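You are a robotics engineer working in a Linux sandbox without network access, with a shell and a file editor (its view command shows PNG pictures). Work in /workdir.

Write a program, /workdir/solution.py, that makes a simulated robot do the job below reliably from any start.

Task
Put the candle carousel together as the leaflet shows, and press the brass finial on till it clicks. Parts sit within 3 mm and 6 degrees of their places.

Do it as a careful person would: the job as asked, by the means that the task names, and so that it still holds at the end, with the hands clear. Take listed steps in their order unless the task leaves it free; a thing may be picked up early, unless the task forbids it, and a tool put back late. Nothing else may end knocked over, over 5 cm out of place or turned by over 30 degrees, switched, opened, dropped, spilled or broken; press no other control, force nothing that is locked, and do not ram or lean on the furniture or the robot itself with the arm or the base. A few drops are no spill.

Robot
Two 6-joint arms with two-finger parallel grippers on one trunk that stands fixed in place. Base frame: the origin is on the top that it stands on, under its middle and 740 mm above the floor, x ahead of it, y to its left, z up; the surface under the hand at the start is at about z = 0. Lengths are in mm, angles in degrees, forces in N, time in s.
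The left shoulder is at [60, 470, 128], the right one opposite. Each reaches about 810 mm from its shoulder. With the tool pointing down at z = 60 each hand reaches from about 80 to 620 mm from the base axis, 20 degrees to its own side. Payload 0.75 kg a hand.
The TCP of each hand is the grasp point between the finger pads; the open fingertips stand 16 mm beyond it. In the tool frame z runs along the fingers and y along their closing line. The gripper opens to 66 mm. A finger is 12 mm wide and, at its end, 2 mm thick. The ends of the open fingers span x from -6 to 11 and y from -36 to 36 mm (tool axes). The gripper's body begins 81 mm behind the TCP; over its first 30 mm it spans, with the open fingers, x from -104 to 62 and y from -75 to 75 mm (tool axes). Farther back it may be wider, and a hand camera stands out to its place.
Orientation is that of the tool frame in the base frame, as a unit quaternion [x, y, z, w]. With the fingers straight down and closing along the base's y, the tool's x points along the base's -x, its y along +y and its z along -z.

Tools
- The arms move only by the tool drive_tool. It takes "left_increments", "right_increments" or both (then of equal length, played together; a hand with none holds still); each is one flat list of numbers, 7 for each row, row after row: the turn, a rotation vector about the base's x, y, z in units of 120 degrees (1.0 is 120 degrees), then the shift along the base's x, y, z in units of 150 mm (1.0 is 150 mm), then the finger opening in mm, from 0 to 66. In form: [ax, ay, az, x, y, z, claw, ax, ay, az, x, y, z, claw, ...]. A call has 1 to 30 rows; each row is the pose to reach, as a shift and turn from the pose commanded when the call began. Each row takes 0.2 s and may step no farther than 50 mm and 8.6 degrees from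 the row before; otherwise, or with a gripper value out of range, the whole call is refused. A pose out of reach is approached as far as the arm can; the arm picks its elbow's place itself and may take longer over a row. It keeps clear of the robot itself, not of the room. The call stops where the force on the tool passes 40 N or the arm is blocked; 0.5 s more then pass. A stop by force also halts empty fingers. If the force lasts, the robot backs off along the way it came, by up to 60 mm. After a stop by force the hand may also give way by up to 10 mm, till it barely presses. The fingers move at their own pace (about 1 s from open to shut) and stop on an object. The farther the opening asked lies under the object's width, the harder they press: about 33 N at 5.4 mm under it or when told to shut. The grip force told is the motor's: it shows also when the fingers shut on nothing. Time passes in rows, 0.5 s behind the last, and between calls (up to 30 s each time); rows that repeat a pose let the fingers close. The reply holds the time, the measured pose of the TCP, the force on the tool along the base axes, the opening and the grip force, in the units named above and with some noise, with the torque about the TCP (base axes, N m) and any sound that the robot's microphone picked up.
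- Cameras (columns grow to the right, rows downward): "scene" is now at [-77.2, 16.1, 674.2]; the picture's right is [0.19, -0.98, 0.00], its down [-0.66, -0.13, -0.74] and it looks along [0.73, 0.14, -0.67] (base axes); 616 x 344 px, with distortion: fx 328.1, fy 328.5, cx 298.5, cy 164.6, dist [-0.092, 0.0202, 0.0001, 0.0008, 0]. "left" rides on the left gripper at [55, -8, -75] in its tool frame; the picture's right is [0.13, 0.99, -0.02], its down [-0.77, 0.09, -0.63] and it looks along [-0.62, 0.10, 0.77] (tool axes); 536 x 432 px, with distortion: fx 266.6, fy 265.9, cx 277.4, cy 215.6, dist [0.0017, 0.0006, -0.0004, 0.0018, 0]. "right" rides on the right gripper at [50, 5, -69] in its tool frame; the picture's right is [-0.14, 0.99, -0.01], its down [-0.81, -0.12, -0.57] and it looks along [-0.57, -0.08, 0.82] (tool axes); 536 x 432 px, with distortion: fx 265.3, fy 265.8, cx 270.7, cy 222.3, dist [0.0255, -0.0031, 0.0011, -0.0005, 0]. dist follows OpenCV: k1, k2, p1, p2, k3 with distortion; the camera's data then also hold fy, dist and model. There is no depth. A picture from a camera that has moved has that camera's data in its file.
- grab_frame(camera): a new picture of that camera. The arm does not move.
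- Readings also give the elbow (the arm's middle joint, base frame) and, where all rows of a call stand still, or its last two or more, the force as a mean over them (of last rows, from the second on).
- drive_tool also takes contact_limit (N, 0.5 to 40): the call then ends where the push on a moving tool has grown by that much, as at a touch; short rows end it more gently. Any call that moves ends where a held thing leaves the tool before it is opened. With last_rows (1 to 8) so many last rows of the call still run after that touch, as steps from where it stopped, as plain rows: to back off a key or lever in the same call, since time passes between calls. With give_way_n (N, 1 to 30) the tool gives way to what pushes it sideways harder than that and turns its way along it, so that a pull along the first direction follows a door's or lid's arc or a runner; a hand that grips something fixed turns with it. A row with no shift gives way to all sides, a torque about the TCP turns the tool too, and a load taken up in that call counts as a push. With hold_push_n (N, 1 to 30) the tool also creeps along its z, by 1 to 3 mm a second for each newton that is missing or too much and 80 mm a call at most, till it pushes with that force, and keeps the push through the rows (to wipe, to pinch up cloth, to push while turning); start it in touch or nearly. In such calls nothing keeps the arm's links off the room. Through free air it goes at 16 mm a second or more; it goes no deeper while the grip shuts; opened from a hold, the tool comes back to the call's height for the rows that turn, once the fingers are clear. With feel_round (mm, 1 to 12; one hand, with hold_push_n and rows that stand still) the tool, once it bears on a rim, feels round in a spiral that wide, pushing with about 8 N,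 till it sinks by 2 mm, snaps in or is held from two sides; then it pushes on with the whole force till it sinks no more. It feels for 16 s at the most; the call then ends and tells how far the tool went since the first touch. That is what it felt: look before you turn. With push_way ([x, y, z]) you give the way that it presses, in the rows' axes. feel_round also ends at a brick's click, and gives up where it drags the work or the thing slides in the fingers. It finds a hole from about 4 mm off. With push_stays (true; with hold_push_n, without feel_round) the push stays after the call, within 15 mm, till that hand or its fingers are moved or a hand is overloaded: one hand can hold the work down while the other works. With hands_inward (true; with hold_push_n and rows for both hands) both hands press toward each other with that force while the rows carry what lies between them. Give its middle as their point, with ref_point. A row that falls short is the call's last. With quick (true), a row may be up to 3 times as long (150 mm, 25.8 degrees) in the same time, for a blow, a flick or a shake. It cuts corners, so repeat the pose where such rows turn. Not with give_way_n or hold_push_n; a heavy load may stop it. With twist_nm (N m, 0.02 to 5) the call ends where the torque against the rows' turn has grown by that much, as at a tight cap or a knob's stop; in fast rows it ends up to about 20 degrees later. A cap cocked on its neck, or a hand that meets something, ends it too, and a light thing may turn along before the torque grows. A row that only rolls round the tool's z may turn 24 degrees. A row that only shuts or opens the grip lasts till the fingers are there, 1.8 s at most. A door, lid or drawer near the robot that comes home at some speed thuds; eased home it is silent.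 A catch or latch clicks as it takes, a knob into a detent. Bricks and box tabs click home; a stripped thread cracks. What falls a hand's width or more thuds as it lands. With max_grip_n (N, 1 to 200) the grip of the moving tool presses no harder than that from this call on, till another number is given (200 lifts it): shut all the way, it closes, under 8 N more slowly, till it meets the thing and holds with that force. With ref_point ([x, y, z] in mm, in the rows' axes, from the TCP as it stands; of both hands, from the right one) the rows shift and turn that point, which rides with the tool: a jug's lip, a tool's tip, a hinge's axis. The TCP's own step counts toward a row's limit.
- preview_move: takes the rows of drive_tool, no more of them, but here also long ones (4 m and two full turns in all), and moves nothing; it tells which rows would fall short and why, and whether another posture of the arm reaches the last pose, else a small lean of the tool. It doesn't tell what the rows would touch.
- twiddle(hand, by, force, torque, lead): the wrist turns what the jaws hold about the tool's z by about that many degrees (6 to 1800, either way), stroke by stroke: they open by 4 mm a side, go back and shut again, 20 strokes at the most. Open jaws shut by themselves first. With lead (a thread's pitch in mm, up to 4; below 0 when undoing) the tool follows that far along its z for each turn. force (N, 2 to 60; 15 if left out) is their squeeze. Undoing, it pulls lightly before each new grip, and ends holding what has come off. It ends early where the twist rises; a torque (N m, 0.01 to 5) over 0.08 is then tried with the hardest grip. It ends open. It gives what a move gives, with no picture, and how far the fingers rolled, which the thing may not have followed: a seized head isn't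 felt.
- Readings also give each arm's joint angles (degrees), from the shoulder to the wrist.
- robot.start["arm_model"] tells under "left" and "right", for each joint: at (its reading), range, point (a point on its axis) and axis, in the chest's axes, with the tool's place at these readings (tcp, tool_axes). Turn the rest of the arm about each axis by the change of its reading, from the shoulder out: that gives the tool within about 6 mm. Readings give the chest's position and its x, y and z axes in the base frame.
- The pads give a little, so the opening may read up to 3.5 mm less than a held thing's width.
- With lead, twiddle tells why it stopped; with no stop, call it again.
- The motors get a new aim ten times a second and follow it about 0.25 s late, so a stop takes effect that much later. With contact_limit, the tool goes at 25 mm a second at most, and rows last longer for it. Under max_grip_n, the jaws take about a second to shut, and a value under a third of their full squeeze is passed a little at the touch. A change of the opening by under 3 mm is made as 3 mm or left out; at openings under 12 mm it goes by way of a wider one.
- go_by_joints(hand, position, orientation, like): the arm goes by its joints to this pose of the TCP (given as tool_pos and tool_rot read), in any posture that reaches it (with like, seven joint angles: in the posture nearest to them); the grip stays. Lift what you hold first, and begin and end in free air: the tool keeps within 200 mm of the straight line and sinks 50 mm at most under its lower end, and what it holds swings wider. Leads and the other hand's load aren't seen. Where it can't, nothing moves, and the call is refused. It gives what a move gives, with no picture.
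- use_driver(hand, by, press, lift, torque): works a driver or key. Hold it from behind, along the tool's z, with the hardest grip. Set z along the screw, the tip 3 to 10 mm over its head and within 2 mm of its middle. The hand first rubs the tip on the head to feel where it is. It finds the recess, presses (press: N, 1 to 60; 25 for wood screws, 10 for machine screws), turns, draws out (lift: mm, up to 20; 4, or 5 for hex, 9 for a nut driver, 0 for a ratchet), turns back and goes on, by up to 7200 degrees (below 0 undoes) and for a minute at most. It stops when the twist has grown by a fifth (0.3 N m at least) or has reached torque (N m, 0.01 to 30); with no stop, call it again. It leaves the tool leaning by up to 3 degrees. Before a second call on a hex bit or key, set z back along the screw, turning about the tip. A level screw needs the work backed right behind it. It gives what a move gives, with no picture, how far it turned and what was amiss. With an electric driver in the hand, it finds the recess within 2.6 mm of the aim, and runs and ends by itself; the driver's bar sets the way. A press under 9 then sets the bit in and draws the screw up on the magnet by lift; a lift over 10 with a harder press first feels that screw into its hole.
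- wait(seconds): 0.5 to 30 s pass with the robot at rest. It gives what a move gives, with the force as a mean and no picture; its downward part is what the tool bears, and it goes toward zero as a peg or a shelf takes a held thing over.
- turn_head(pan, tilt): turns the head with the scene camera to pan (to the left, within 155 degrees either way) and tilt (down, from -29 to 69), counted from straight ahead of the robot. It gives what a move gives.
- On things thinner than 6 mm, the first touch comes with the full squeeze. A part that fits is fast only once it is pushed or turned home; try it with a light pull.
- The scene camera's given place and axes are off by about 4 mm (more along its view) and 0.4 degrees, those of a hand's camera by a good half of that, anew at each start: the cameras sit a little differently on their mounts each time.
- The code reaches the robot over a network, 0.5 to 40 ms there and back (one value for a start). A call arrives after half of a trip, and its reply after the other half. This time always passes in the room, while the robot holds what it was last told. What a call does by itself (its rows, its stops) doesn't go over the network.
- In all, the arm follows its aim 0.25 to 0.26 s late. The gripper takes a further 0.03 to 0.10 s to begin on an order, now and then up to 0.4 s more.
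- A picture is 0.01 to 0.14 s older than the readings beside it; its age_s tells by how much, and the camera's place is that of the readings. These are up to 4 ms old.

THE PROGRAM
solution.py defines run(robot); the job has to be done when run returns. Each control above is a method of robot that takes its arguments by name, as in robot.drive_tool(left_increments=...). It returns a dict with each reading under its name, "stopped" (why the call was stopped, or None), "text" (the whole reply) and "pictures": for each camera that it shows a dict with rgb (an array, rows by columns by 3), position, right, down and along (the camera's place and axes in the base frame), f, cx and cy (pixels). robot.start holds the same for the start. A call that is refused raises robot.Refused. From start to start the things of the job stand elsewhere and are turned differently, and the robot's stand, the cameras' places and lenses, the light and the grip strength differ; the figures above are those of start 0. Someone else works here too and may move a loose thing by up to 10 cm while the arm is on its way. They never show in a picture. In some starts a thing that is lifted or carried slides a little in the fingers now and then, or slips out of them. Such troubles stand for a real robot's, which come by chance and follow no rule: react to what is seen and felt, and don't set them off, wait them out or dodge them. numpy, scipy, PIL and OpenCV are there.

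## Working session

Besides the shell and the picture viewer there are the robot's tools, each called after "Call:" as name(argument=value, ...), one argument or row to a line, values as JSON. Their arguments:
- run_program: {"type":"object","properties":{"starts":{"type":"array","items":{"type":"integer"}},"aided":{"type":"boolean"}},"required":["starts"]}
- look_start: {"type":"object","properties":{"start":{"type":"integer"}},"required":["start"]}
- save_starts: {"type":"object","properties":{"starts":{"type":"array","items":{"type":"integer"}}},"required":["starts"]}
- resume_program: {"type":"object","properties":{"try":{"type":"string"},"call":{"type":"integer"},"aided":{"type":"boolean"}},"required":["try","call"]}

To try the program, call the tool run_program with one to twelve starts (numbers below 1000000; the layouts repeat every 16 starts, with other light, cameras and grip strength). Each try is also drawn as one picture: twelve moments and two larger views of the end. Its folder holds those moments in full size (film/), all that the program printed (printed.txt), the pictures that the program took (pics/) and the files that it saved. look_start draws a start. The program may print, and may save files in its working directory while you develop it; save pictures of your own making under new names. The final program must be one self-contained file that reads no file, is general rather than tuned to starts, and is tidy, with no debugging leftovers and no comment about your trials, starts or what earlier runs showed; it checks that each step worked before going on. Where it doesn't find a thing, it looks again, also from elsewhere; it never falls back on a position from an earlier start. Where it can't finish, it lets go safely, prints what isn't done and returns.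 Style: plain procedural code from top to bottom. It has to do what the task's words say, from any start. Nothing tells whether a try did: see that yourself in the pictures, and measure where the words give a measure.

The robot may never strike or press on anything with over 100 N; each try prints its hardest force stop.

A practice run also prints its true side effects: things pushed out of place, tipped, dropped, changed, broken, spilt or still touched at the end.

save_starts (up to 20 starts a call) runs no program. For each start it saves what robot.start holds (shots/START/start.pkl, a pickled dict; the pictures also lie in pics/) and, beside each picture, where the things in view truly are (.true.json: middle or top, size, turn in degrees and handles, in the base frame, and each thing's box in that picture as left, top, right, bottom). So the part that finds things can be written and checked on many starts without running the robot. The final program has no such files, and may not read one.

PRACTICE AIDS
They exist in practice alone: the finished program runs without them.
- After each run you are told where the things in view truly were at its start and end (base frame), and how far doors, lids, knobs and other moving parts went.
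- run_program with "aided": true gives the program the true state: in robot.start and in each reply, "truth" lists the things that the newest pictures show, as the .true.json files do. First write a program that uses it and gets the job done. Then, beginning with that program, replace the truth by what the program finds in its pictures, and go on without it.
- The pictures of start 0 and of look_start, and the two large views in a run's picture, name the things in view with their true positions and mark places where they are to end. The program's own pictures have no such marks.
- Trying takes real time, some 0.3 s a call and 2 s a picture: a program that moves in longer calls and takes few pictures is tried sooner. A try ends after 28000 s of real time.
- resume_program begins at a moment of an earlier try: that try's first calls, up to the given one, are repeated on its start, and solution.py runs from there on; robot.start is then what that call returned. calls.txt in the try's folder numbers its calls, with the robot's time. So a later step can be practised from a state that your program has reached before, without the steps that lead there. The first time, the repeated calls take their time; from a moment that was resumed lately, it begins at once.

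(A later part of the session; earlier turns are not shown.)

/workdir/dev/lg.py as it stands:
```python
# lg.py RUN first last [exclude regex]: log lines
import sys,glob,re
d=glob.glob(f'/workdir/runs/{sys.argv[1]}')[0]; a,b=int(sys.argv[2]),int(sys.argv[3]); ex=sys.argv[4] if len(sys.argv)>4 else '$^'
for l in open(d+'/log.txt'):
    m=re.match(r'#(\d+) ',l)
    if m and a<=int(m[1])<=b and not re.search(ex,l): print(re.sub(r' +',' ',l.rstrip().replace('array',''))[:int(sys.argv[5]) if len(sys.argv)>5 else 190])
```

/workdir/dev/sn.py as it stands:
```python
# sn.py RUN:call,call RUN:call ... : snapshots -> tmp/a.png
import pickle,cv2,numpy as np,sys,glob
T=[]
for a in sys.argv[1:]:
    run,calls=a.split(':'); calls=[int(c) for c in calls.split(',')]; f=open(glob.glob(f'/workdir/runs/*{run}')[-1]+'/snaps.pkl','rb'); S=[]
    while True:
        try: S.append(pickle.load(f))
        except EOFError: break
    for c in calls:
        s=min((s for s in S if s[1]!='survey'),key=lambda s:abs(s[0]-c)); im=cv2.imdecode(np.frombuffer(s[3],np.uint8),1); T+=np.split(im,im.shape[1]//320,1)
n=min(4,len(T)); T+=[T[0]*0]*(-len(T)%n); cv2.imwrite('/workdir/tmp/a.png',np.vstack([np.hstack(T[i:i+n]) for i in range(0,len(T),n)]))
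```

```bash
cd /workdir && cat dev/src/85_plans*
```

```text
# ---------------------------------------------------------------- planning how to take a part and where to put it

# For each part: its width between the pads, the turns that leave it alike, and the spots (x, z) to take it by, the best first.
ROUND = range(0, 360, 10)
HOLDS = {"spindle": (9.6, (0, 180), ((0, 70), (0, 100))), "toadstool": (27.8, ROUND, ((0, 38.6),)),
         "tree": (26, ROUND, ((0, 22), (0, 37))), "pillar": (17.6, ROUND, ((0, 64.5), (0, 113))),
         "candle": (14.1, ROUND, ((0, 42), (0, 56))), "cross": (22, (0, 90, 180, 270), ((30, 5), (46, 5))),
         "hub": (53, ROUND, ((0, 10),)), "vane": (11.4, (0,), ((14, 6.5), (28, 6.5), (42, 6.5))),
         "finial": (21.4, ROUND, ((0, 25.6),))}
FLAT_SIDES = {"vane": [1, 2], "cross": [1]}  # their own axes along which the parts that aren't round get clamped
PAD = np.array([3, 0, 8.5])  # the spot between the fingers that holds a part, in the tool's frame
RISES = (0, 3.5, 5.5)


def width_of(world, name):
    return HOLDS[name][0] * world.size


def spots_of(world, name):
    return np.insert(HOLDS[name][2], 1, 0, 1) * world.size


def room_in_hand(world, name, tools):
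    """How far a part stays from all of the hand but the pads, for tool poses in the part's frame."""
    hand = hand_balls(width_of(world, name))
    hand = carried(tools, hand[hand[:, 2] < -20])
    return (cKDTree(world.shapes[name].skin).query(hand[..., :3], distance_upper_bound=50)[0] - hand[..., 3]).min(1)


def grips(world, name):
    """The proper ways to hold a part: the tool's poses in the part's frame, and what speaks against each."""
    spots = spots_of(world, name)
    courses = range(0, 180, 15) if name == "spindle" else (0,) if HOLDS[name][1] is ROUND else (0, 180)
    spot, course, tilt, roll = np.array(list(product(range(len(spots)), courses, range(0, 130, 6), (0, 180)))).T
    tools = shift(spots[spot]) @ pointing(course, tilt, roll) @ shift(-PAD)
    free = room_in_hand(world, name, tools)
    costs = 0.5 * spot + 0.6 * (roll > 0) + (np.maximum(0, tilt - 40) / 25) ** 2 + np.exp(-free / 2)
    return Record(tools=tools[free > 0.5], costs=costs[free > 0.5])


def stations(room, arm, tools, opening, lift):
    """How awkward it is to stand at each of the tool poses and to rise from there, and the postures for it."""
    low, high = (np.stack([joints_for(arm, shift(Z * z) @ tools, bend) for bend in (1, -1)]) for z in (0, lift))
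    ease = np.minimum(leeway(low), leeway(high))
    costs = 4 * np.exp(-ease / 3) + (low[..., 3] / 130) ** 2 + (abs(high - low).max(-1) / 30) ** 2
    costs = np.where(ease > 1, costs, np.inf)
    low, high = (np.where((costs[0] <= costs[1])[..., None], *joints) for joints in (low, high))
    costs = costs.min(0)
    for joints in (low, high):
        valid = np.isfinite(costs)
        bulk = arm_balls(arm, joints[valid], hand_balls(min(66, opening)))
        free = gaps(room, bulk, 14)
        crowding = (bulk[..., 3] / 8 * (np.exp(-free / 4) - np.exp(-14 / 4))).sum(1)
        costs[valid] += np.where(free.min(1) > 0, crowding, np.inf)
    return costs, low


def best_stations(world, room, arm, name, pose, tools, lift, rises=(0,)):
    """For each grip, the best of the part's like turns to stand at: its cost, the part's pose and the posture.

    A thin part that lies flat is taken as if it lay higher by one of the rises, which keeps the fingertips off the table."""
    rises, yaws = np.array(list(product(rises, HOLDS[name][1]))).T
    poses = shift(np.outer(rises, Z)) @ pose @ turn(Z, yaws)
    costs, joints = stations(room, arm, poses[:, None] @ tools, width_of(world, name) + 12, lift)
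    costs += 0.2 * rises[:, None] ** 2
    best = costs.argmin(0), np.arange(len(tools))
    return Record(costs=costs[best], poses=poses[best[0]], joints=joints[best])


def free_seats(world, name, table):
    """The seats in which, as far as is known, nothing stands."""
    taken = np.array([-1000 * Z] + [place_of(part)[:3, 3] for part in world.parts
                                    if (part.seat if table is HOMES else part.known and part.parent.name != "hand")])
    free = [seat for seat in seats(world, name, table) if norm(taken - seat_pose(seat)[:3, 3], axis=1).min() > 4]
    if name == "spindle":  # its two holes are to lie side by side before the arm that brings the figures
        for seat in free:
            seat.pose = seat.pose @ turn(Z, 90 + heading(apply(inverse(seat_pose(seat)), SHOULDERS["left"])))
    return free


def gate_over(room, arm, joints, seat, bulk):
    """The way from the open to just above a seat, if there is one."""
    hover = joints_for(arm, shift(Z * (seat.depth + 12)) @ tool_at(arm, joints), bend_of(joints))
    gate = way_out(room, arm, hover, bulk)
    return gate if gate.tightest > 1 and gate.free > 12 else None


def proper_picks(world, arm, parts):
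    """Picks whose grip also serves in a free seat."""
    name = parts[0].name
    held, homes, room = grips(world, name), free_seats(world, name, HOMES), surroundings(world)
    goals = [best_stations(world, room, arm, name, seat_pose(seat), held.tools, seat.depth + 12) for seat in homes]
    for part in parts:
        pick = best_stations(world, surroundings(world, [part]), arm, name, place_of(part), held.tools, 25, RISES)
        whim = part.setbacks * 2 * world.random.uniform(0.5, 1.5, len(held.tools))
        for seat, goal in zip(homes, goals):
            costs = pick.costs + held.costs + goal.costs + whim
            for i in np.argsort(costs)[:4]:
                yield Record(cost=costs[i], part=part, arm=arm, joints=pick.joints[i], seat=seat, goal=goal.joints[i],
                             grip=inverse(place_of(part)) @ pick.poses[i] @ held.tools[i])


def rough_picks(world, arm, parts):
    """Picks that serve only to lay a part down in a better way; the fingers may close on it askew."""
    random, count = world.random, 80000
    for part in parts:
        poses, spots = place_of(part) @ turn(Z, random.choice(HOLDS[part.name][1], count)), spots_of(world, part.name)
        spots = spots[0] + np.outer(random.uniform(-0.3, 1, count), spots[-1] - spots[0])
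        course, tilt, roll, rise = random.uniform((-90, 0, -110, 0), (90, 75, 110, RISES[-1]), (count, 4)).T
        tools = (shift((poses @ shift(spots))[:, :3, 3] + np.outer(rise, Z))
                 @ pointing(course + heading(middle_of(part) - SHOULDERS[arm.name]), tilt, roll) @ shift(-PAD))
        closing = abs(inverse(poses) @ tools)[:, :3, 1]
        skews = np.arcsin(closing[:, 0 if part.name in FLAT_SIDES else 2]) / DEG
        if part.name in FLAT_SIDES:
            skews = np.hypot(0.8 * skews, 0.6 * np.arccos(closing[:, FLAT_SIDES[part.name]].max(1)) / DEG)
        usable = np.nonzero((skews < 55) & (leeway(joints_for(arm, tools, 1)) > 1))[0]
        usable = usable[np.argsort(skews[usable] * random.random(len(usable)))[:2500]]
        costs, joints = stations(surroundings(world, [part]), arm, tools[usable], width_of(world, part.name) + 18, 20)
        costs += (skews[usable] / 13) ** 2 + 0.2 * rise[usable] ** 2 + part.setbacks * 2 * random.uniform(0.5, 1.5, len(costs))
        for i in np.argsort(costs)[:60]:
            yield Record(cost=costs[i], part=part, arm=arm, joints=joints[i], seat=None,
                         grip=inverse(place_of(part)) @ tools[usable[i]])


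def plan_pick(world, name):
    """Chooses a part, an arm, a grip, how wide to open the fingers and the way in. Parts that can hardly be reached go first."""
    def options(picks, parts):
        return sorted((pick for arm in world.arms for pick in picks(world, arm, parts) if np.isfinite(pick.cost)),
                      key=lambda pick: pick.cost)

    def first_open(picks):
        for pick in picks:
            loaded = np.vstack([hand_balls(width_of(world, name)), carried(inverse(pick.grip), part_balls(pick.part))])
            if pick.seat and not gate_over(surroundings(world, [pick.part]), pick.arm, pick.goal, pick.seat, loaded + [0, 0, 0, 1]):
                continue
            for spare, needed in ((26, 2.3), (18, 1), (12, 1), (26, 0), (18, 0), (12, 0)):
                pick.opening = min(66, width_of(world, name) + spare)
                hand = hand_balls(pick.opening)
                pick.gate = way_out(room, pick.arm, pick.joints, hand)
                if min(pick.gate.tightest, *clearance(room, pick.arm, pick.joints[None], hand)) > needed and pick.gate.free > 12:
                    return pick

    room, parts = surroundings(world), loose(world, name)
    proper = options(proper_picks, parts)
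    remote = [part for part in parts if not any(pick.part is part for pick in proper)
              and min(norm(middle_of(part) - shoulder) for shoulder in SHOULDERS.values()) > 660]
    if pick := first_open(options(rough_picks, remote) + proper) or first_open(options(rough_picks, parts)):
        return pick
    for part in parts:
        part.setbacks += 1
        forget(world, part)
    raise Trouble(f"no grip reaches the {name}")


def resting_places(world, arm):
    """Free spots on the arm's side of the table, as seats without depth. A part that the grip lets only lean is left to tip over."""
    part, random, count = arm.load, world.random, 40000
    leans = np.maximum(0, random.uniform(-40, 130, count))
    spots = random.uniform((270, -60, 0), (680, 560, 0), (count, 3)) * np.sign(SHOULDERS[arm.name])
    poses = (shift(spots) @ turn(Z, random.uniform(0, 360, count)) @ turn(X, leans) @ turn(Z, random.uniform(0, 360, count))
             @ RESTS[part.name][0] @ turn(Z, random.choice(HOLDS[part.name][1], count)))
    poses[:, 2, 3] = -(poses[:, 2, :3] @ part.shape.corners.T).min(1)
    tools = place_of(world.table) @ poses @ inverse(part.pose)
    usable = (leeway(joints_for(arm, tools, 1)) > 4) & ((apply(tools, GRIPPER[:, :3])[..., 2] - GRIPPER[:, 3]).min(1) > 0)
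    poses, leans = poses[usable], leans[usable]
    points = apply(poses, some(part.shape.skin, 20))
    free = surroundings(world).coarse.query(apply(place_of(world.table), points), distance_upper_bound=60)[0].min(1)
    usable = np.nonzero(np.minimum(free, room_on_table(world, points).min(1) - 40) > 25 + leans / 4)[0]
    return [Record(carrier=world.table, pose=poses[i], depth=0, lean=leans[i]) for i in usable[np.argsort(leans[usable])[:400]]]


def plan_place(world, arm):
    """Chooses where the held part goes: home if the grip allows it, else to a place from which another grip does."""
    part, room, homes = arm.load, surroundings(world), free_seats(world, arm.load.name, HOMES)

    def reachable(places):
        for seat in places:
            goal = best_stations(world, room, arm, part.name, seat_pose(seat), inverse(part.pose)[None], seat.depth + 12)
            seat.cost, seat.joints, seat.pose = goal.costs[0], goal.joints[0], inverse(place_of(seat.carrier)) @ goal.poses[0]
        return [seat for seat in places if np.isfinite(seat.cost)]

    def first_open(options):
        for seat in sorted(options, key=lambda seat: seat.cost):
            seat.gate = gate_over(room, arm, seat.joints, seat, bulk_of(arm))
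            if seat.gate:
                return seat

    if part.misses < 3 and (seat := first_open(reachable(homes))):
        return seat
    held = grips(world, part.name)
    finals = [held.costs + np.min([best_stations(world, room, other, part.name, seat_pose(seat), held.tools, seat.depth + 12).costs
                                   for seat in homes], 0, initial=30) for other in world.arms]
    options = reachable(resting_places(world, arm))
    for seat in options:
        seat.cost += seat.lean / 2 + (norm(seat.pose[:3, 3] - middle_of(part)) / 250) ** 2
    options = sorted(options, key=lambda seat: seat.cost)[:120]
    for seat in options:
        regrips = [best_stations(world, room, other, part.name, seat_pose(seat), held.tools[best], 25, RISES).costs + costs[best]
                   for other, costs in zip(world.arms, finals) for best in [np.argsort(costs)[:12]]]
        seat.cost += np.min(regrips, initial=60)
    if seat := first_open(options):
        return seat
    raise Trouble(f"there is no place for the {part.name}")


def plan_sweep(world, teams, opening, riders, motion):
    """Chooses a team of arms, each with one of its tool poses, to lead the riders through most of a motion of the first."""
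    room, fixed, hand = surroundings(world), surroundings(world, riders), hand_balls(opening)

    def best_way(arm, tools, sweep):
        costs, joints = stations(room, arm, tools, opening, 20)
        valid = np.isfinite(costs)
        costs[valid] += stations(fixed, arm, sweep[-1] @ tools[valid], opening, 20)[0]
        for i in np.argsort(costs)[:np.isfinite(costs).sum()]:
            path = joints_for(arm, sweep @ tools[i], bend_of(joints[i]))
            if leeway(path).min() > 1 and abs(np.diff(path, axis=0)).max() < 14:
                gate = way_out(room, arm, joints[i], hand)
                if min(gate.tightest, clearance(fixed, arm, path, hand).min()) > 1:
                    return Record(cost=costs[i], arm=arm, tool=tools[i], path=path, gate=gate)

    pivot, eased, plans = shift(place_of(riders[0])[:3, 3]), np.sin(np.linspace(0, 90, 29) * DEG) ** 2, []
    for share, team in product((1, 0.8, 0.65, 0.5, 0.35, 0.2), teams):
        sweep = pivot @ twist(np.outer(share * eased, motion)) @ inverse(pivot)
        ways = [best_way(arm, tools, sweep) for arm, tools in team]
        if all(ways):
            plans.append(Record(cost=sum(way.cost + 3 / share for way in ways), ways=ways, sweep=sweep, opening=opening,
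                                body=riders[0]))
    if not plans:
        raise Trouble(f"the arms cannot move the {riders[0].name}")
    return min(plans, key=lambda plan: plan.cost)


def plan_base_move(world, way, degrees):
    """Both hands take opposite cups from outside, under the candles."""
    course, tilt, height = np.array(list(product(range(145, 216, 7), range(22, 67, 4), (9.5, 11)))).T
    tools = [seat_pose(cup) @ shift(np.outer(height * world.size, Z)) @ pointing(course + heading(cup.pose[:3, 3]), tilt) @ shift(-PAD)
             for cup in seats(world, "candle", HOMES)]
    teams = [list(zip(world.arms, (tools[k], tools[k - 2]))) for k in range(4)]
    return plan_sweep(world, teams, 34, [world.bodies[0], *fitted(world)],
                      np.r_[way, 0, 0, np.clip(degrees + 4 * np.sign(degrees), -70, 70) * DEG])


def plan_hub_turn(world, degrees):
    """One hand goes astride a vane with open fingers; some of its way is lost in the play."""
    held, vanes = grips(world, "vane").tools, fitted(world, "vane")
    spots = shift(apply(held, PAD))
    tools = np.vstack([place_of(vane) @ (spots @ shift(Z * 2) @ turn(Z, skew) @ inverse(spots) @ held)[spots[:, 0, 3] < 35]
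                       for vane in vanes for skew in (0, -15, 15, -30, 30)])
    return plan_sweep(world, [[(arm, tools)] for arm in world.arms], 26, fitted(world, "hub") + vanes,
                      np.r_[0, 0, 0, 0, 0, (degrees + 10 * np.sign(degrees)) * DEG])


def way_to_better_place(world):
    """The free straight way that brings the base nearest to both arms, and how far it is from them before and after."""
    base = world.bodies[0]
    centre, room = place_of(base)[:3, 3], surroundings(world, [base, *fitted(world)])
    ways = np.array(list(product(range(-200, 41, 5), range(-120, 121, 5), [0.0])))
    free = room.fine.query(centre + 5 * Z + np.linspace(0 * ways, ways, 8))[0]
    ways = ways[free.min(0) >= min(base.shape.corners[:, 0].max() + 18, free[0, 0])]
    before, after = (np.max([norm((spots - shoulder)[..., :2], axis=-1) for shoulder in SHOULDERS.values()], 0)
                     for spots in (centre, centre + ways))
    best = (np.maximum(after, 590) + 0.1 * norm(ways, axis=1)).argmin()
    return ways[best], before, after[best]


def turn_toward(world, arm, name, within):
    """The least turn of the carousel that brings a free seat so near to the side which the arm reaches best."""
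    centre = place_of(world.bodies[0])[:3, 3]
    turns = [wrap(heading(SHOULDERS[arm.name] + 60 * X - centre) - heading(seat_pose(seat)[:3, 3] - place_of(seat.carrier)[:3, 3]))
             for seat in free_seats(world, name, HOMES)]
    least = min(turns, key=abs)
    return least - np.clip(least, -within, within)


def plan_preparation(world, name):
    """The move of the base or of the hub, if any, that is needed to bring a seat for that part within easy reach."""
    _, arm = min(((norm(middle_of(part) - SHOULDERS[arm.name]), arm) for part in loose(world, name) for arm in world.arms),
                 key=lambda pair: pair[0])
    held, room, degrees = grips(world, name), surroundings(world), 0
    if name in ("toadstool", "tree", "pillar", "candle") and not any(
            (best_stations(world, room, arm, name, seat_pose(seat), held.tools, seat.depth + 12).costs + held.costs).min() < 4
            for seat in free_seats(world, name, HOMES)):
        degrees = turn_toward(world, arm, name, 90 if name == "pillar" else 40)
    way, before, after = way_to_better_place(world)
    if degrees or before > max(680, after + 25):
        return plan_base_move(world, way, degrees)
    if name == "vane" and fitted(world, "vane") and turn_toward(world, arm, name, 25):
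        return plan_hub_turn(world, turn_toward(world, arm, name, 0))
```

```bash
cd /workdir && python3 dev/sn.py 030_start160:1113,1115,1121,1129,1133,1153,1158 && python3 dev/lg.py 030_start160 802 837 'spin |track tree|track toad|track spindle|track base|swing|tray' 170 | head -70
```

```text
#802 still base 0.74 210
#802 track hub True 0.80 355 [ 0.02 0.51 0.51 0.1 -1.01 0.36]
#802 settle hub [ 0.1 -0.06 0.55] 0.30 -0.00
#802 track hub True 0.80 355 [-0.1 0.05 0.02 -0.27 -0.1 -0.01]
#802 settled 0.54
#802 PLACED hub True
#802 === step 30 t 1124.60 real 1910 cpu 369 size 92.86 seated 13 unknown []
#802 PICK vane left [665. 131. 12.] 5.39 [-30. 54. 52. 4. 36. -64.] tilt 65.86 [ 6.99 -1.43 8.59] 36.59 6.69 32.00
#806 twin vane -0.17
#806 track vane True 0.75 135 [-0.1 0.4 -0.02 0.3 1.17 1.95]
#807 glide left [ 17. -11. -37.] err [ 0.41 -1.19 0.34] F [-10.9, 7.3, 0.4]
#808 twin vane -0.12
#808 track vane True 0.74 132 [-0.03 -0.01 -0.02 -0.79 -0.39 -0.63]
#809 glide left [ 2. -0. -7.] err [ 1.68 -0.23 1.04] F [-11.2, 6.2, 0.8]
#810 line_up 1 [ 0.06 0.62 -1.03]
#811 gap 9.90 10.59
#812 glide left [ 0. 0. 22.] err [-0.23 0.59 -3.23] F [-0.5, 0.4, -4.7]
#813 glide left [ 0. -0. 21.] err [-1.6 0.67 -1.89] F [-0.7, -0.2, -3.5]
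#813 === step 31 t 1142.20 real 1930 cpu 373 size 92.86 seated 13 unknown []
#814 twin vane 0.04
#814 track vane True 0.68 88 [-0.33 -0.33 0.25 -1.94 0.17 0.61]
#814 PLACE vane table [408. 443. 60.] 32.34 [-38. 22. 153. -66. -80. 53.] 18.34 32.00
#820 glide left [ -3. 8. -26.] err [ 0.25 -0.21 0.48] F [1.5, -1.7, 3.4]
#821 glide left [ 3. -7. -9.] err [-0.06 0.61 1.63] F [-3.1, 3.4, 6.7]
#823 glide left [-29. -15. 37.] err [ 0.89 -0. 0.53] F [4.0, -3.1, -5.7]
#824 twin vane 0.03
#824 track vane False 0.07 107 [ 0. 0. 0. -0. 0. -0.]
#824 TROUBLE the vane is not where it was put
#824 === step 32 t 1166.10 real 1967 cpu 378 size 92.86 seated 13 unknown ['vane']
#836 still base 0.68 700
#836 track hub True 0.68 557 [-0. 0.02 0.66 -0.09 0.08 0.23]
#836 still tree 0.51 156
#836 still toadstool 0.73 129
#836 still candle 0.76 92
#836 still candle 0.75 74
#836 still candle 0.77 72
#836 still candle 0.79 81
#836 still hub 0.68 557
#836 still vane 0.64 165
#836 still vane 0.72 196
#836 still vane 0.77 202
#836 still vane 0.66 168
#836 still vane 0.68 195
#836 still finial 0.50 61
#836 settle candle [-0.1 0.05 0.13] 0.35 -0.00
#836 track candle True 0.76 92 [ 0.1 0.09 0.25 -0.3 0.08 -0.1 ]
#836 settled 0.38
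#836 settle candle [ 0.02 -0.04 0.02] 0.61 0.00
#836 track candle True 0.74 74 [ 0.04 -0.06 0.11 0.58 0.12 -0.06]
#836 settled 0.13
#836 settle candle [-0.02 0.01 0.05] 0.17 -0.00
#836 track candle True 0.78 72 [ 0.02 0.01 0.12 -0.14 0.07 -0.23]
#836 settled 0.17
#836 settle candle [-0.01 -0.19 0.14] 0.17 -0.00
#836 track candle True 0.79 80 [ 0.08 -0.16 0.29 -0.09 0.26 0.07]
#836 settled 0.44
#836 find vane [380. 460. 8.] 0.95 0.71 251 0.93
#836 PICK vane left [490. 206. 24.] 1.10 [-35. 26. 92. 7. 52. -36.] tilt 12.00 [26. -0. 6.04] 36.59 11.08 32.00
```

View /workdir/tmp/a.png

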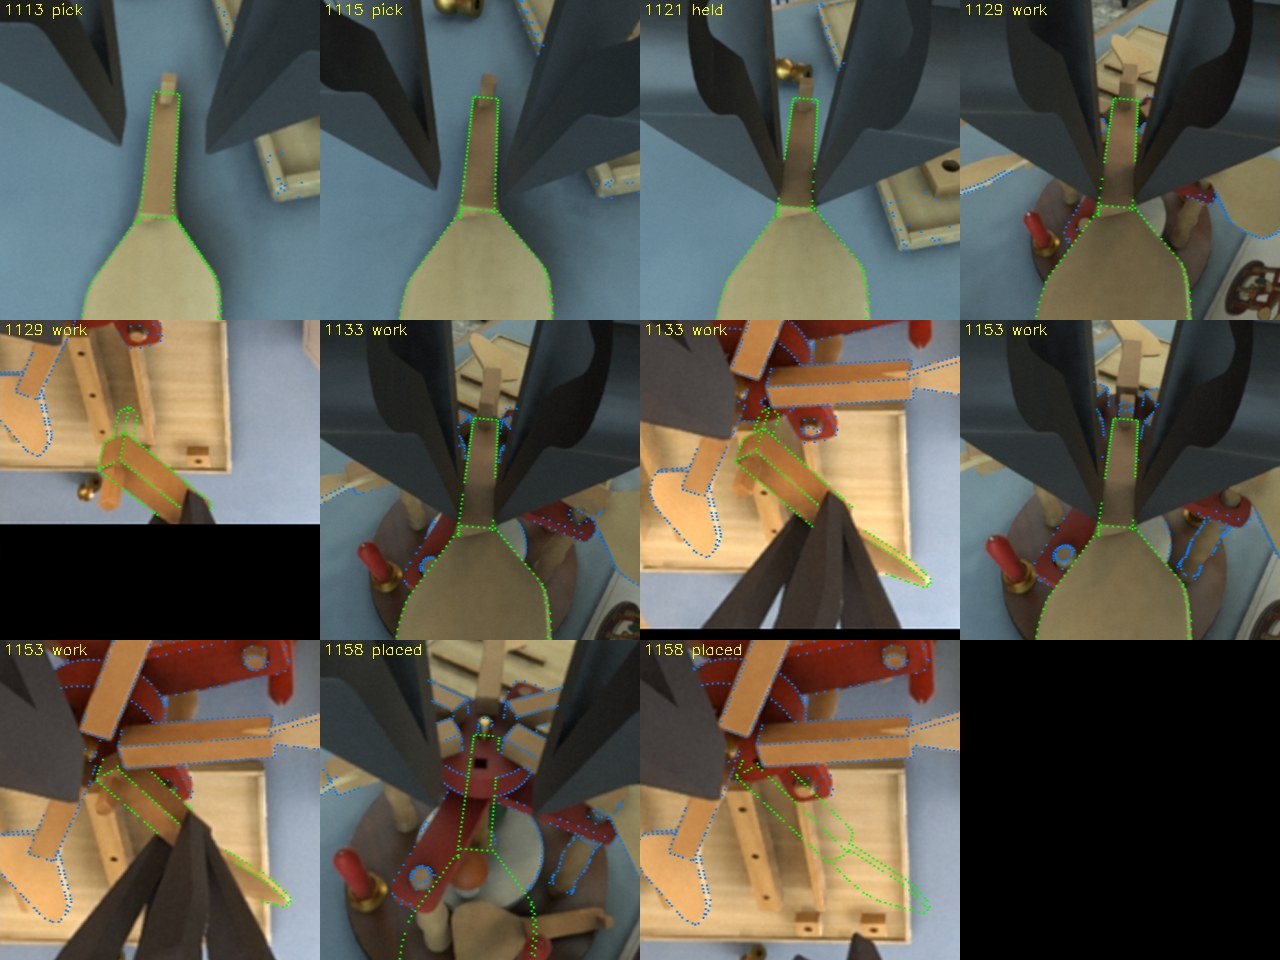

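```bash
cd /workdir; cat dev/src/50_seeing*; cat dev/src/60_search*
```

```text
# ---------------------------------------------------------------- fitting shapes to the edges in pictures

OPPONENT = np.array([[1 / 3, 1 / 3, 1 / 3], [0.8, -0.8, 0], [0.45, 0.45, -0.9]], np.float32)
GLEAM = unit(OPPONENT @ [1, 0.52, 0.07])  # the light that brass throws back


def blur(image, sigma):
    return cv2.GaussianBlur(image, (0, 0), sigma)


def read_at(image, pixels, how=cv2.INTER_LINEAR):
    return cv2.remap(image, pixels.astype(np.float32), None, how)


def new_view(world, picture, arm):
    """Keeps a picture, with the place it was taken from as a thing in the filter."""
    view = world.views.pop(0) if len(world.views) == KEPT_VIEWS else new_thing(world, "view")
    world.views.append(view)
    if arm is None:
        put(world, view, world.head, shift(-HEAD) @ camera_reading(picture), 1, 0.1)
    else:
        put(world, view, arm.camera, np.eye(4), 0.1, 0.03)
    attach(world, view, world.table)
    view.picture, view.arm, view.colours = picture, arm, {}
    view.robot = carried(inverse(place_of(view)), np.vstack([arm_balls(a, posture(a), visible_hand(a.gap)) for a in world.arms]))
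    return developed(view)


def developed(view):
    """Adds to a view its light and its edges."""
    rgb = np.asarray(view.picture["rgb"], np.float32) / 255
    view.light = blur(rgb ** 2.2, 0.6) @ OPPONENT.T
    tone = blur(rgb, 0.8) @ OPPONENT.T
    dx, dy = (cv2.Sobel(tone, -1, *way, scale=1 / 8) / (tone[..., :1] + 0.1) for way in ((1, 0), (0, 1)))
    xx, yy, xy = ((a * b).sum(2) for a, b in ((dx, dx), (dy, dy), (dx, dy)))
    view.grain = {0: np.dstack([xx - yy, 2 * xy]) / (xx + yy + 0.02 ** 2)[..., None]}
    return view


def grain(view, sigma):
    """How clearly an edge passes near each pixel, with its normal as a doubled angle."""
    if sigma not in view.grain:
        view.grain[sigma] = blur(view.grain[0], sigma) * np.float32(np.hypot(1, sigma / 2))
    return view.grain[sigma]


def doubled(tangents):
    x, y = np.moveaxis(unit(tangents), -1, 0)
    return np.stack([y * y - x * x, -2 * x * y], -1)


def project(view, points):
    """Pixels of points that are given in the camera's frame."""
    lens, depth = view.picture, np.maximum(points[..., 2], 1e-3)
    k1, k2, p1, p2 = map(float, lens["dist"][:4])
    x, y = np.clip(points[..., 0] / depth, -1.8, 1.8), np.clip(points[..., 1] / depth, -1.4, 1.4)
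    r = x * x + y * y
    gain = 1 + r * (k1 + k2 * r) + 2 * (p1 * y + p2 * x)
    return np.stack([lens["f"] * (x * gain + p2 * r) + lens["cx"], lens["fy"] * (y * gain + p1 * r) + lens["cy"]], -1)


def in_picture(view, pixels):
    return ((pixels > 5) & (pixels < np.array(view.picture["rgb"].shape[1::-1]) - 6)).all(-1)


def hidden(form, eye, points, margin=0.0):
    """Which of the points a shape hides from the eye; all in the shape's frame."""
    rays, centres = points - eye, form.centres - eye
    along, reach = unit(rays) @ centres.T, form.radii + abs(margin)
    i, j = np.nonzero(((centres ** 2).sum(1) - along ** 2 < reach ** 2) & (along - reach < norm(rays, axis=1)[:, None]))
    closing = np.einsum("kpc,kc->kp", form.normals[j], rays[i])
    share = (form.offsets + margin - form.normals @ eye)[j] / np.where(abs(closing) < 1e-9, 1e-9, closing)
    through = np.where(closing < 0, share, 0).max(1, initial=0) < np.where(closing >= 0, share, 1).min(1, initial=1)
    return np.bincount(i[through], minlength=len(points)) > 0


def behind_balls(bulk, points):
    """Which of the points lie behind the balls, as seen from the origin."""
    along = np.clip(unit(points) @ bulk[:, :3].T, 15, norm(points, axis=1)[:, None])
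    return (norm(along[..., None] * unit(points)[:, None] - bulk[:, :3], axis=2) < bulk[:, 3] + 0.7).any(1)


def behind_things(world, eye, points, but=()):
    """Which of the points in the room are hidden by known things."""
    lost = np.zeros(len(points), bool)
    for body in world.bodies:
        if body.known and not any(body is other for other in but):
            back = inverse(place_of(body))
            lost |= hidden(body.shape, apply(back, eye), apply(back, points), 0.7)
    return lost


def outline(form, eye):
    """The edge samples that face the eye or form the silhouette, and which samples do the latter."""
    sight = unit(eye - form.point)
    a, b = (sight * form.first).sum(1), (sight * form.second).sum(1)
    rim = ((a > 0) != (b > 0)) & (form.kind <= CREASE)
    return np.nonzero(rim | ((np.minimum(a, b) > 0.1) & (form.kind > OUTLINE)))[0], rim


def showing(world, view, thing, most=400):
    """The thing's edge samples that should show in a view, about three pixels apart."""
    form, T, camera = thing.shape, place_of(thing), place_of(view)
    M = inverse(camera) @ T
    eye = inverse(M)[:3, 3]
    picks = outline(form, eye)[0]
    pixels = project(view, apply(M, form.point[picks]))
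    lengths = norm(project(view, apply(M, form.point[picks] + form.along[picks])) - pixels, axis=1)
    steps = np.minimum(lengths / 3, 1) * in_picture(view, pixels)
    picks = picks[np.diff(np.floor(np.cumsum(steps * min(1, most / (steps.sum() + 1))) + 1e-6), prepend=0) > 0]
    points = form.point[picks] + 0.15 * (form.first[picks] + form.second[picks])
    if thing.name == "fingers":
        return picks
    return picks[~(hidden(form, eye, points) | behind_balls(view.robot, apply(M, points))
                   | behind_things(world, camera[:3, 3], apply(T, points), [thing]))]


def imaged(view, form, M, picks):
    """Pixels and tangents of edge samples, and how the pixels follow a shift, a turn and growth of the shape."""
    points = form.point[picks]
    pixels = project(view, apply(M, points))
    D = np.stack([project(view, apply(M, points + way * 0.01)) - pixels for way in np.eye(3)], -1) * 100
    J = np.concatenate([D, np.cross(points[:, None], D), D @ points[..., None]], 2)
    return pixels, (D @ form.along[picks, :, None])[..., 0], J


def match_edges(view, form, M, picks, reach):
    """For each sample: how far off the picture's edge lies, how clear it is, and what moves the sample toward it."""
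    pixels, tangents, J = imaged(view, form, M, picks)
    along = unit(tangents)
    across = along[:, ::-1] * [1, -1]
    across *= np.sign(np.einsum("ni,nij,nj->n", across, J[..., :3], form.outward[picks]) + 1e-9)[:, None]
    ticks = np.arange(-reach - 1, reach + 1.01, 0.5)
    spots = pixels[:, None] + across[:, None] * ticks[:, None]
    profile = sum(read_at(view.light, spots + along[:, None] * k, cv2.INTER_CUBIC) for k in (-1.2, 0, 1.2))
    slope = profile[:, 2:] - profile[:, :-2]
    if (form.paint == BRASS).all():  # its highlights would outshine its rim
        slope = slope - 0.7 * (slope @ GLEAM)[..., None] * GLEAM
    step = norm(slope, axis=2) * np.where((form.kind[picks, None] == HOLE) & (slope[..., 0] < 0), 0.4, 1)
    clarity = np.maximum(0, (read_at(grain(view, 0), spots[:, 2:-2]) * doubled(along)[:, None]).sum(2))
    clarity *= (step[:, 1:-1] >= step[:, :-2]) & (step[:, 1:-1] > step[:, 2:])
    best, rows = (clarity * np.exp(-0.75 * (ticks[2:-2] / reach) ** 2)).argmax(1), np.arange(len(picks))
    a, b, c = (step[rows, best + k] for k in range(3))
    off = ticks[best + 2] + 0.25 * np.clip((a - c) / np.minimum(a - 2 * b + c, -1e-6), -1, 1)
    return off, clarity[rows, best], np.c_[np.einsum("ni,nij->nj", across, J), np.ones(len(picks))]


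def nudged(M, d):
    return M @ twist(d[:6]) @ np.diag([1 + d[6]] * 3 + [1])


def rough_fit(world, form, sights, root):
    """Searches the whole range of doubt for the errors that lay the shape on edges."""
    flows = []
    for sight, rows in zip(sights, root):
        picks = some(sight.picks, min(150, len(sight.picks)))
        pixels, tangents, J = imaged(sight.view, form, sight.M, picks)
        flows.append((sight.view, pixels, doubled(tangents), J @ rows[:7]))
    flow = np.vstack([f[3].reshape(-1, root.shape[2]) for f in flows])
    power, ways = np.linalg.eigh(flow.T @ flow * 2 / len(flow))
    swing, ways = np.sqrt(power[power > 0.1]), ways[:, power > 0.1]
    if swing.max(initial=0) < 1.5:
        return []
    tries = np.vstack([0 * swing, world.random.normal(size=(int(min(4000, 150 * swing.max())), len(swing)))])
    for sigma in (s for s in (6, 6, 3, 3, 3, 1.5, 1.5, 1.5) if s <= max(1.5, swing.max() / 2)):
        errs = tries @ ways.T
        score = sum((read_at(grain(view, sigma), pixels + (J @ errs.T).transpose(2, 0, 1)) * normals).sum((1, 2))
                    for view, pixels, normals, J in flows) * 2 / len(flow) - 0.004 * (errs ** 2).sum(1)
        best = tries[np.argsort(-score)[:20]]
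        scatter = world.random.normal(size=(400, len(swing))) * np.minimum(0.5, 0.5 * sigma / swing)
        tries = np.vstack([best, np.repeat(best, 20, 0) + scatter])
    return [ways @ best[0]]


def fine_fit(form, sights, root, z):
    """Draws the shape onto the nearest edges, from the given errors on."""
    for reach in (4, 3, 2, 2):
        found = [match_edges(s.view, form, nudged(s.M, rows @ z), s.picks, reach) for s, rows in zip(sights, root)]
        J = np.vstack([f[2] @ rows for f, rows in zip(found, root)])
        wanted, clarity = np.hstack([f[0] for f in found]) + J @ z, np.hstack([f[1] for f in found])
        for _ in range(4):
            weight = 2 * clarity / (1 + ((wanted - J @ z) * 4 / reach) ** 2)
            firmness = J.T @ (J * weight[:, None]) + np.eye(len(z))
            z = np.linalg.solve(firmness, J.T @ (weight * wanted))
    hits = clarity * (abs(wanted - J @ z) < 0.9)
    return Record(quality=hits.mean(), count=len(hits), errors=z, firmness=firmness)


def fit(world, thing, views):
    """Lays a thing's shape on the edges in the views. Tells how well it fits; changes nothing."""
    form, T = thing.shape, place_of(thing)
    sights = [Record(view=view, picks=showing(world, view, thing), M=inverse(place_of(view)) @ T) for view in views]
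    sights = [sight for sight in sights if len(sight.picks) >= 8]
    if not sights:
        return Record(quality=0.0, count=0)
    H = np.zeros((len(sights), 8, len(world.spread)))
    H[:, :6] = [adjoint(inverse(T)) @ (leverage(world, thing) - leverage(world, sight.view)) for sight in sights]
    H[:, 6, 0] = thing.name not in FIXED_SIZE
    H = H.reshape(-1, len(world.spread))
    misfit = [*errors(0.8, 0.3), 0.02, 0.3] if thing.name in FURNITURE[1:] else [*errors(0.12, 0.1), 0.003, 0.2]
    S = H @ world.spread @ H.T + np.diag(np.tile(misfit, len(sights)) ** 2)
    root = np.linalg.cholesky(S)
    parts = root.reshape(len(sights), 8, -1)
    starts = [np.zeros(len(S))] + rough_fit(world, form, sights, parts)
    best = max((fine_fit(form, sights, parts, z) for z in starts), key=lambda f: f.quality - 0.002 * f.errors @ f.errors)
    best.gain = np.linalg.solve(root, H @ world.spread).T
    return best


def adopt(world, match):
    """Takes a fit into the filter."""
    world.spread -= match.gain @ (np.eye(len(match.errors)) - inverse(match.firmness)) @ match.gain.T
    world.spread = (world.spread + world.spread.T) / 2
    correct(world, match.gain @ match.errors)


# ---------------------------------------------------------------- searching pictures for things

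# For each colour: log(red / green), log(green / blue) and log(brightness), then how far each of them varies.
PALETTE = np.array([(-0.5, 0.29, 4.7, 0.22, 0.2, 0.5), (0.65, 0.6, 5.3, 0.2, 0.28, 0.4), (0.95, 0.13, 4.95, 0.35, 0.25, 0.5),
                    (0.27, 0.18, 4.45, 0.15, 0.16, 0.4), (0.04, 0.1, 5.45, 0.1, 0.12, 0.45),
                    (0.3, 0.8, 4.7, 0.16, 0.27, 0.6), (0.24, 0.4, 5.15, 0.13, 0.17, 0.5), (0, 0, 5, 0.2, 0.2, 0.6)],
                   np.float32)
# How well each thing's shape usually fits its edges in a picture.
CLARITY = {**dict.fromkeys(SHAPES, 0.72), **dict.fromkeys(FURNITURE, 0.45),
           "pillar": 0.52, "tree": 0.54, "finial": 0.57, "candle": 0.66}
BENCH = np.array([[150, -640], [820, 640]])
ASPECTS = unit([d for d in product(range(-2, 3), repeat=3) if max(map(abs, d)) == 2] + np.array([0.03, 0.02, 0.01]))


def likeness(view, colour):
    """How well each pixel matches a colour."""
    if colour not in view.colours:
        red, green, blue = np.log(blur(np.asarray(view.picture["rgb"], np.float32), 1) + 8).transpose(2, 0, 1)
        tint = np.dstack([red - green, green - blue, np.maximum(red, green)])
        view.colours[colour] = np.exp(-0.5 * (((tint - PALETTE[colour, :3]) / PALETTE[colour, 3:]) ** 2).sum(2))
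    return view.colours[colour]


def aspects(form):
    """For each side from which a shape may be seen: some edge samples and some points of its surface."""
    if form.aspects is None:
        edges, spots, skin = [], [], some(np.arange(len(form.skin)), 150)
        for eye in form.middle + ASPECTS * (250 + 2 * form.radius):
            picks, rim = outline(form, eye)
            weight = np.cumsum(norm(form.along[picks], axis=1) * (1 + rim[picks]))
            picks = picks[np.searchsorted(weight, np.linspace(0, weight[-1], 100, endpoint=False))]
            lifted = form.point[picks] + 0.15 * (form.first[picks] + form.second[picks])
            edges.append(some(picks[~hidden(form, eye, lifted)], 40))
            spots.append(some(skin[~hidden(form, eye, form.skin[skin], -0.3)], 16))
        form.aspects = np.array(edges), np.array(spots)
    return form.aspects


def find_table_edges(world, view):
    """The table's far edge and its two ends, as frames whose x axis points off the table."""
    M, middle = inverse(place_of(view)) @ place_of(world.table), middle_of(named(world, "base")[0]) * [1, 1, 0]
    for side, span in ((0, (-520, 520)), (90, (-150, 300)), (-90, (-300, 150))):
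        lines = (shift(middle) @ turn(Z, side + np.arange(-8, 8, 0.4))[:, None]
                 @ shift(np.outer(np.arange(*((380, 800) if side else (150, 450)), 3), X))).reshape(-1, 4, 4)
        score = 0
        for x in (-8, 8):
            pixels = project(view, apply(M @ lines, X * x + np.outer(np.linspace(*span, 50), Y)))
            score += (read_at(grain(view, 1.5), pixels) * doubled(np.gradient(pixels, axis=1))).sum((1, 2))
        world.table_edges.append(lines[score.argmax()])


def room_on_table(world, points):
    """How far points are from the table's edges."""
    return np.min([points[..., 0] - BENCH[0, 0]] + [-apply(inverse(edge), points)[..., 0] for edge in world.table_edges], 0)


def clear_of(view, bulk):
    """A mask of the pixels that the balls leave uncovered."""
    mask, bulk = np.ones(view.picture["rgb"].shape[:2], np.float32), bulk[bulk[:, 2] > bulk[:, 3] + 8]
    for pixel, radius in zip(project(view, bulk[:, :3]).round(), view.picture["f"] * bulk[:, 3] / bulk[:, 2]):
        cv2.circle(mask, (int(pixel[0]), int(pixel[1])), int(radius + 0.7), 0, -1)
    return mask


def unexplained(world, view, but=()):
    """What is left of a view without the robot, the known parts and the known edges."""
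    back = inverse(place_of(view))
    free = clear_of(view, np.vstack([view.robot] + [carried(back @ place_of(part), np.insert(part.shape.skin, 3, 1.7, 1))
                                                    for part in world.parts if part.known and part not in but]))
    novel = cv2.erode(free, np.ones((3, 3)))
    for body in world.bodies:
        if body.known and body.name in FURNITURE:
            pixels, tangents, _ = imaged(view, body.shape, back @ place_of(body), showing(world, view, body, 2000))
            ends = (pixels[:, None] + unit(tangents)[:, None] * [[-2], [2]]) * 16
            cv2.polylines(novel, list(ends.round().astype(np.int32)), False, 0.2, 3, cv2.LINE_8, 4)
    for edge in world.table_edges:
        band = apply(back @ place_of(world.table) @ edge @ shift(np.outer(range(-700, 700, 50), Y)),
                     np.array([(-14, 0, 0), (14, 0, 0), (14, 50, 0), (-14, 50, 0)]))
        for piece in band[band[..., 2].min(1) > 40]:
            cv2.fillConvexPoly(novel, project(view, piece).round().astype(np.int32), 0)
    return Record(view=view, back=back, open=clear_of(view, view.robot), free=free, grain={0: grain(view, 0) * novel[..., None]})


def resemblance(form, poses, leftovers, sigma):
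    """How much the views look as if the shape stood at each of the poses."""
    edges, spots = aspects(form)
    total, weights = np.zeros(len(poses)), np.zeros(len(poses))
    for left in leftovers:
        M = left.back @ poses
        middles = apply(M, form.middle)
        seen = np.nonzero(in_picture(left.view, project(left.view, middles)))[0]
        if len(seen):
            M, middles = M[seen], middles[seen]
            side = (np.einsum("ni,nij->nj", middles, M[:, :3, :3]) @ ASPECTS.T).argmin(1)
            pixels, onward, inside = (project(left.view, apply(M, points).astype(np.float32)) for points in (
                form.point[edges][side], (form.point + form.along)[edges][side], form.skin[spots][side]))
            edged = (read_at(grain(left, sigma), pixels) * doubled(onward - pixels)).sum(2)
            edged = np.tanh(2 * edged).reshape(len(seen), 8, -1).mean(2)
            painted = sum(read_at(likeness(left.view, colour), inside) * (form.paint[spots][side] == colour)
                          for colour in set(form.paint))
            painted = (painted * read_at(left.free, inside)).mean(1)
            weight = np.minimum(1, form.radius * 12 / norm(middles, axis=1))
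            total[seen] += weight * (edged.mean(1) - 0.3 * edged.std(1) + 0.1) * (painted + 0.05)
            weights[seen] += weight * read_at(left.open, inside).mean(1) ** 2
    return total / (weights + 0.5)


def hollowness(form, poses, leftovers):
    """How much darker the views are inside the shape's upper holes than round them, for each of the poses."""
    rims, total = (form.kind == HOLE) & (form.first[:, 2] > 0), 0
    for left in leftovers:
        inner, outer = (project(left.view, apply(left.back @ poses, form.point[rims] + form.outward[rims] * mm)) for mm in (-2, 2))
        inside, around = (read_at(left.view.light, pixels)[..., 0] + 0.004 for pixels in (inner, outer))
        total += (np.tanh(3 * (around - inside) / (around + inside)) * read_at(left.open, inner)).mean(1)
    return total / len(leftovers)


def relief(world):
    """The height of the trays and the base over the table, on a 4 mm grid."""
    heights = np.zeros(np.ptp(BENCH, axis=0)[::-1] // 4 + 1, np.float32)
    for body in world.bodies:
        if body.known and body.name in ("base", "pillar tray", "vane tray"):
            points = apply(inverse(place_of(world.table)) @ place_of(body), body.shape.skin)
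            cells = (np.clip(points[:, :2], *BENCH) - BENCH[0]) // 4
            np.maximum.at(heights, tuple(cells.T[::-1].astype(int)), points[:, 2])
    return heights


def guesses(world, name, leftovers):
    """Poses worth a closer look: in the part's seats, and at rest wherever there is something of its colour."""
    form, random, table = world.shapes[name], world.random, place_of(world.table)
    turns = RESTS[name] @ shift(-form.skin[form.paint == form.paint.min()].mean(0))
    lying = random.integers(len(turns), size=(300, 300))
    spots, heights = np.dstack(np.meshgrid(*np.linspace(*BENCH, 300).T)), relief(world) * (name not in FURNITURE)
    levels = read_at(heights, (spots - BENCH[0]) / 4) - apply(turns, form.corners)[..., 2].min(1)[lying]
    total, weights = 0, 0.5
    for left in leftovers:
        pixels = project(left.view, apply(left.back @ table, np.dstack([spots, levels])).astype(np.float32))
        busy = 0.05 + blur(norm(left.grain[0], axis=2), 4) if name not in FURNITURE else 1
        total += read_at(blur(likeness(left.view, form.paint.min()) * left.free, 2) * busy, pixels)
        weights += read_at(left.free, pixels)
    odds = (total / weights).astype(float) ** 3 + 1e-12
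    odds = (odds / (blur(odds, 8) + odds.mean() / 20) ** (0 if name in FURNITURE else 0.7)).ravel()  # lone patches get their share
    odds *= spots[..., 1].ravel() * {"vane tray": 1, "pillar tray": -1}.get(name, 0) >= 0
    odds *= room_on_table(world, np.dstack([spots, levels])).ravel() > 0
    picks = random.choice(len(odds), 8000, p=odds / odds.sum())
    yaws = random.uniform(-1, 1, len(picks)) * (45 if name in FURNITURE else 180)
    leans = random.normal(size=(len(picks), 6)) * errors(0, 30) * random.random((len(picks), 1)) ** 2
    poses = (shift(np.insert(spots.reshape(-1, 2)[picks], 2, 0, 1)) @ turn(Z, yaws)
             @ twist(leans * (name not in FURNITURE)) @ turns[lying.ravel()[picks]])
    points = apply(poses, np.vstack([some(form.corners, 60), some(form.skin, 20)]))
    poses[:, 2, 3] += (read_at(heights, (points[..., :2] - BENCH[0]) / 4 - 0.5) - points[..., 2]).max(1)
    seated = [place_of(seat.carrier) @ seat.pose @ turn(Z, range(0, 360, 6))
              for seat in seats(world, name, RACKS) + seats(world, name, HOMES)]
    return np.vstack([table @ poses, *seated])


def best_guesses(world, name, views, count):
    """The most promising poses for a kind of thing, each improved by trial and error, the best first."""
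    form = world.shapes[name]
    leftovers = [unexplained(world, view) for view in views]
    poses = guesses(world, name, leftovers)
    scores, middles, kept = resemblance(form, poses, leftovers, 3), apply(poses, form.middle), []
    for _ in range(count):
        kept.append(scores.argmax())
        scores[norm(middles - middles[kept[-1]], axis=1) < form.radius / 2] *= 0.85
        scores[kept[-1]] = -1
    poses = poses[kept] @ shift(form.middle)
    free = np.array([2, 2, 0, 0, 0, 0.7] if name in FURNITURE else [0.8, 0.8, 0.4, 1.2, 1.2, 1.5])
    for sigma, step in ((3, 12), (3, 8), (3, 6), (3, 4), (1.5, 4), (1.5, 2), (1.5, 2), (1.5, 1), (0, 1), (0, 0.5)):
        moves = world.random.normal(size=(30, count, 6)) * free * errors(step, step) * np.linspace(0, 1.3, 30)[:, None, None]
        tries = shift(poses[:, :3, 3]) @ twist(moves) @ shift(-poses[:, :3, 3]) @ poses
        scores = resemblance(form, tries.reshape(-1, 4, 4) @ shift(-form.middle), leftovers, sigma).reshape(30, count)
        poses, scores = tries[scores.argmax(0), np.arange(count)], scores.max(0)
    order = np.argsort(-scores)
    return poses[order] @ shift(-form.middle), scores[order]


def overlaps(world, thing):
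    """Whether a part would sit inside something else, or lie sunk into what is under it."""
    points = apply(place_of(thing), some(thing.shape.skin, 60))
    depths = [outside(other.shape, apply(inverse(place_of(other)), points)) + (3 if other.name in FURNITURE else -3)
              for other in world.bodies if other.known and other is not thing
              and norm(middle_of(other) - middle_of(thing)) < other.shape.radius + thing.shape.radius]
    if abs(place_of(thing)[2, 2]) < 0.7:
        points = apply(inverse(place_of(world.table)), points)[None]
        depths.append(points[..., 2] + 3 - read_at(cv2.erode(relief(world), None), (points[..., :2] - BENCH[0]) / 4 - 0.5))
    return thing.name not in FURNITURE and any(np.mean(depth < 0) > 0.25 for depth in depths)


def best_views(world, thing, views):
    return sorted(views, key=lambda view: -len(showing(world, view, thing)))[:4]


def try_at(world, thing, pose, views):
    """Fits a thing of unknown place near a pose, in the views that show most of it."""
    put(world, thing, world.table, inverse(place_of(world.table)) @ pose)
    loosen(world, thing, *(((12, 12, 0), (0, 0, 2)) if thing.name in FURNITURE else (3, 6)))
    if overlaps(world, thing):
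        return Record(quality=0.0, count=0)
    return fit(world, thing, best_views(world, thing, views))


def turned_over(form):
    """Most parts look much the same this way up."""
    return shift(Z * 2 * np.median(form.skin[:, 2])) @ turn(X, 180)


def turn_over(world, part):
    """Takes a part to lie the other way up, in the same place."""
    part.pose = part.pose @ turned_over(part.shape)
    F = adjoint(turned_over(part.shape))
    world.spread[part.slot] = F @ world.spread[part.slot]
    world.spread[:, part.slot] = world.spread[:, part.slot] @ F.T


def lookalikes(thing, pose, rank):
    """A guessed pose, and those that it is easily mistaken for."""
    if thing.name == "base":
        return pose @ turn(Z, range(0, 90, 5 if rank < 2 else 90))
    return [pose, pose @ turned_over(thing.shape)] if pose[2, 2] < 0.7 or thing.name == "vane" else [pose]


def find(world, name, views, least):
    """Searches the views for the things of that name whose places aren't known; they must fit to that share of what is usual.

    If one stays missing, the places that came nearest are kept as hunches."""
    missing, form, finds = [body for body in named(world, name) if not body.known], world.shapes[name], []
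    if missing:
        poses, scores = best_guesses(world, name, views, 16 + 3 * len(missing))
        for rank in np.nonzero(scores > max(0.11, scores[0] / 2))[0]:
            for pose in lookalikes(missing[0], poses[rank], rank):
                match = try_at(world, missing[0], pose, views)
                merit = match.quality * match.count / (match.count + 10) / CLARITY[name]
                finds.append(Record(pose=pose, quality=match.quality, merit=merit + min(scores[rank], 0.3) / 2 - 0.1))
    hunches = []
    for found in sorted(finds, key=lambda found: -found.merit - 0.04 * found.pose[2, 2]):
        place = apply(found.pose, form.middle)
        if missing and found.merit > least:
            match = try_at(world, missing[0], found.pose, views)
            if match.quality > 0.9 * found.quality:
                note("find", name, middle_of(missing[0]).round(), found.pose[2, 2], match.quality, match.count, found.merit)  # DEV
                adopt(world, match)
                if not overlaps(world, missing[0]):
                    missing.pop(0).known = True
        if found.merit > least / 2 and all(norm(place - hunch) > 50 for hunch in hunches):
            hunches.append(place)
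    world.hunches[name] = hunches[:2 * len(missing)]
    return not missing
```

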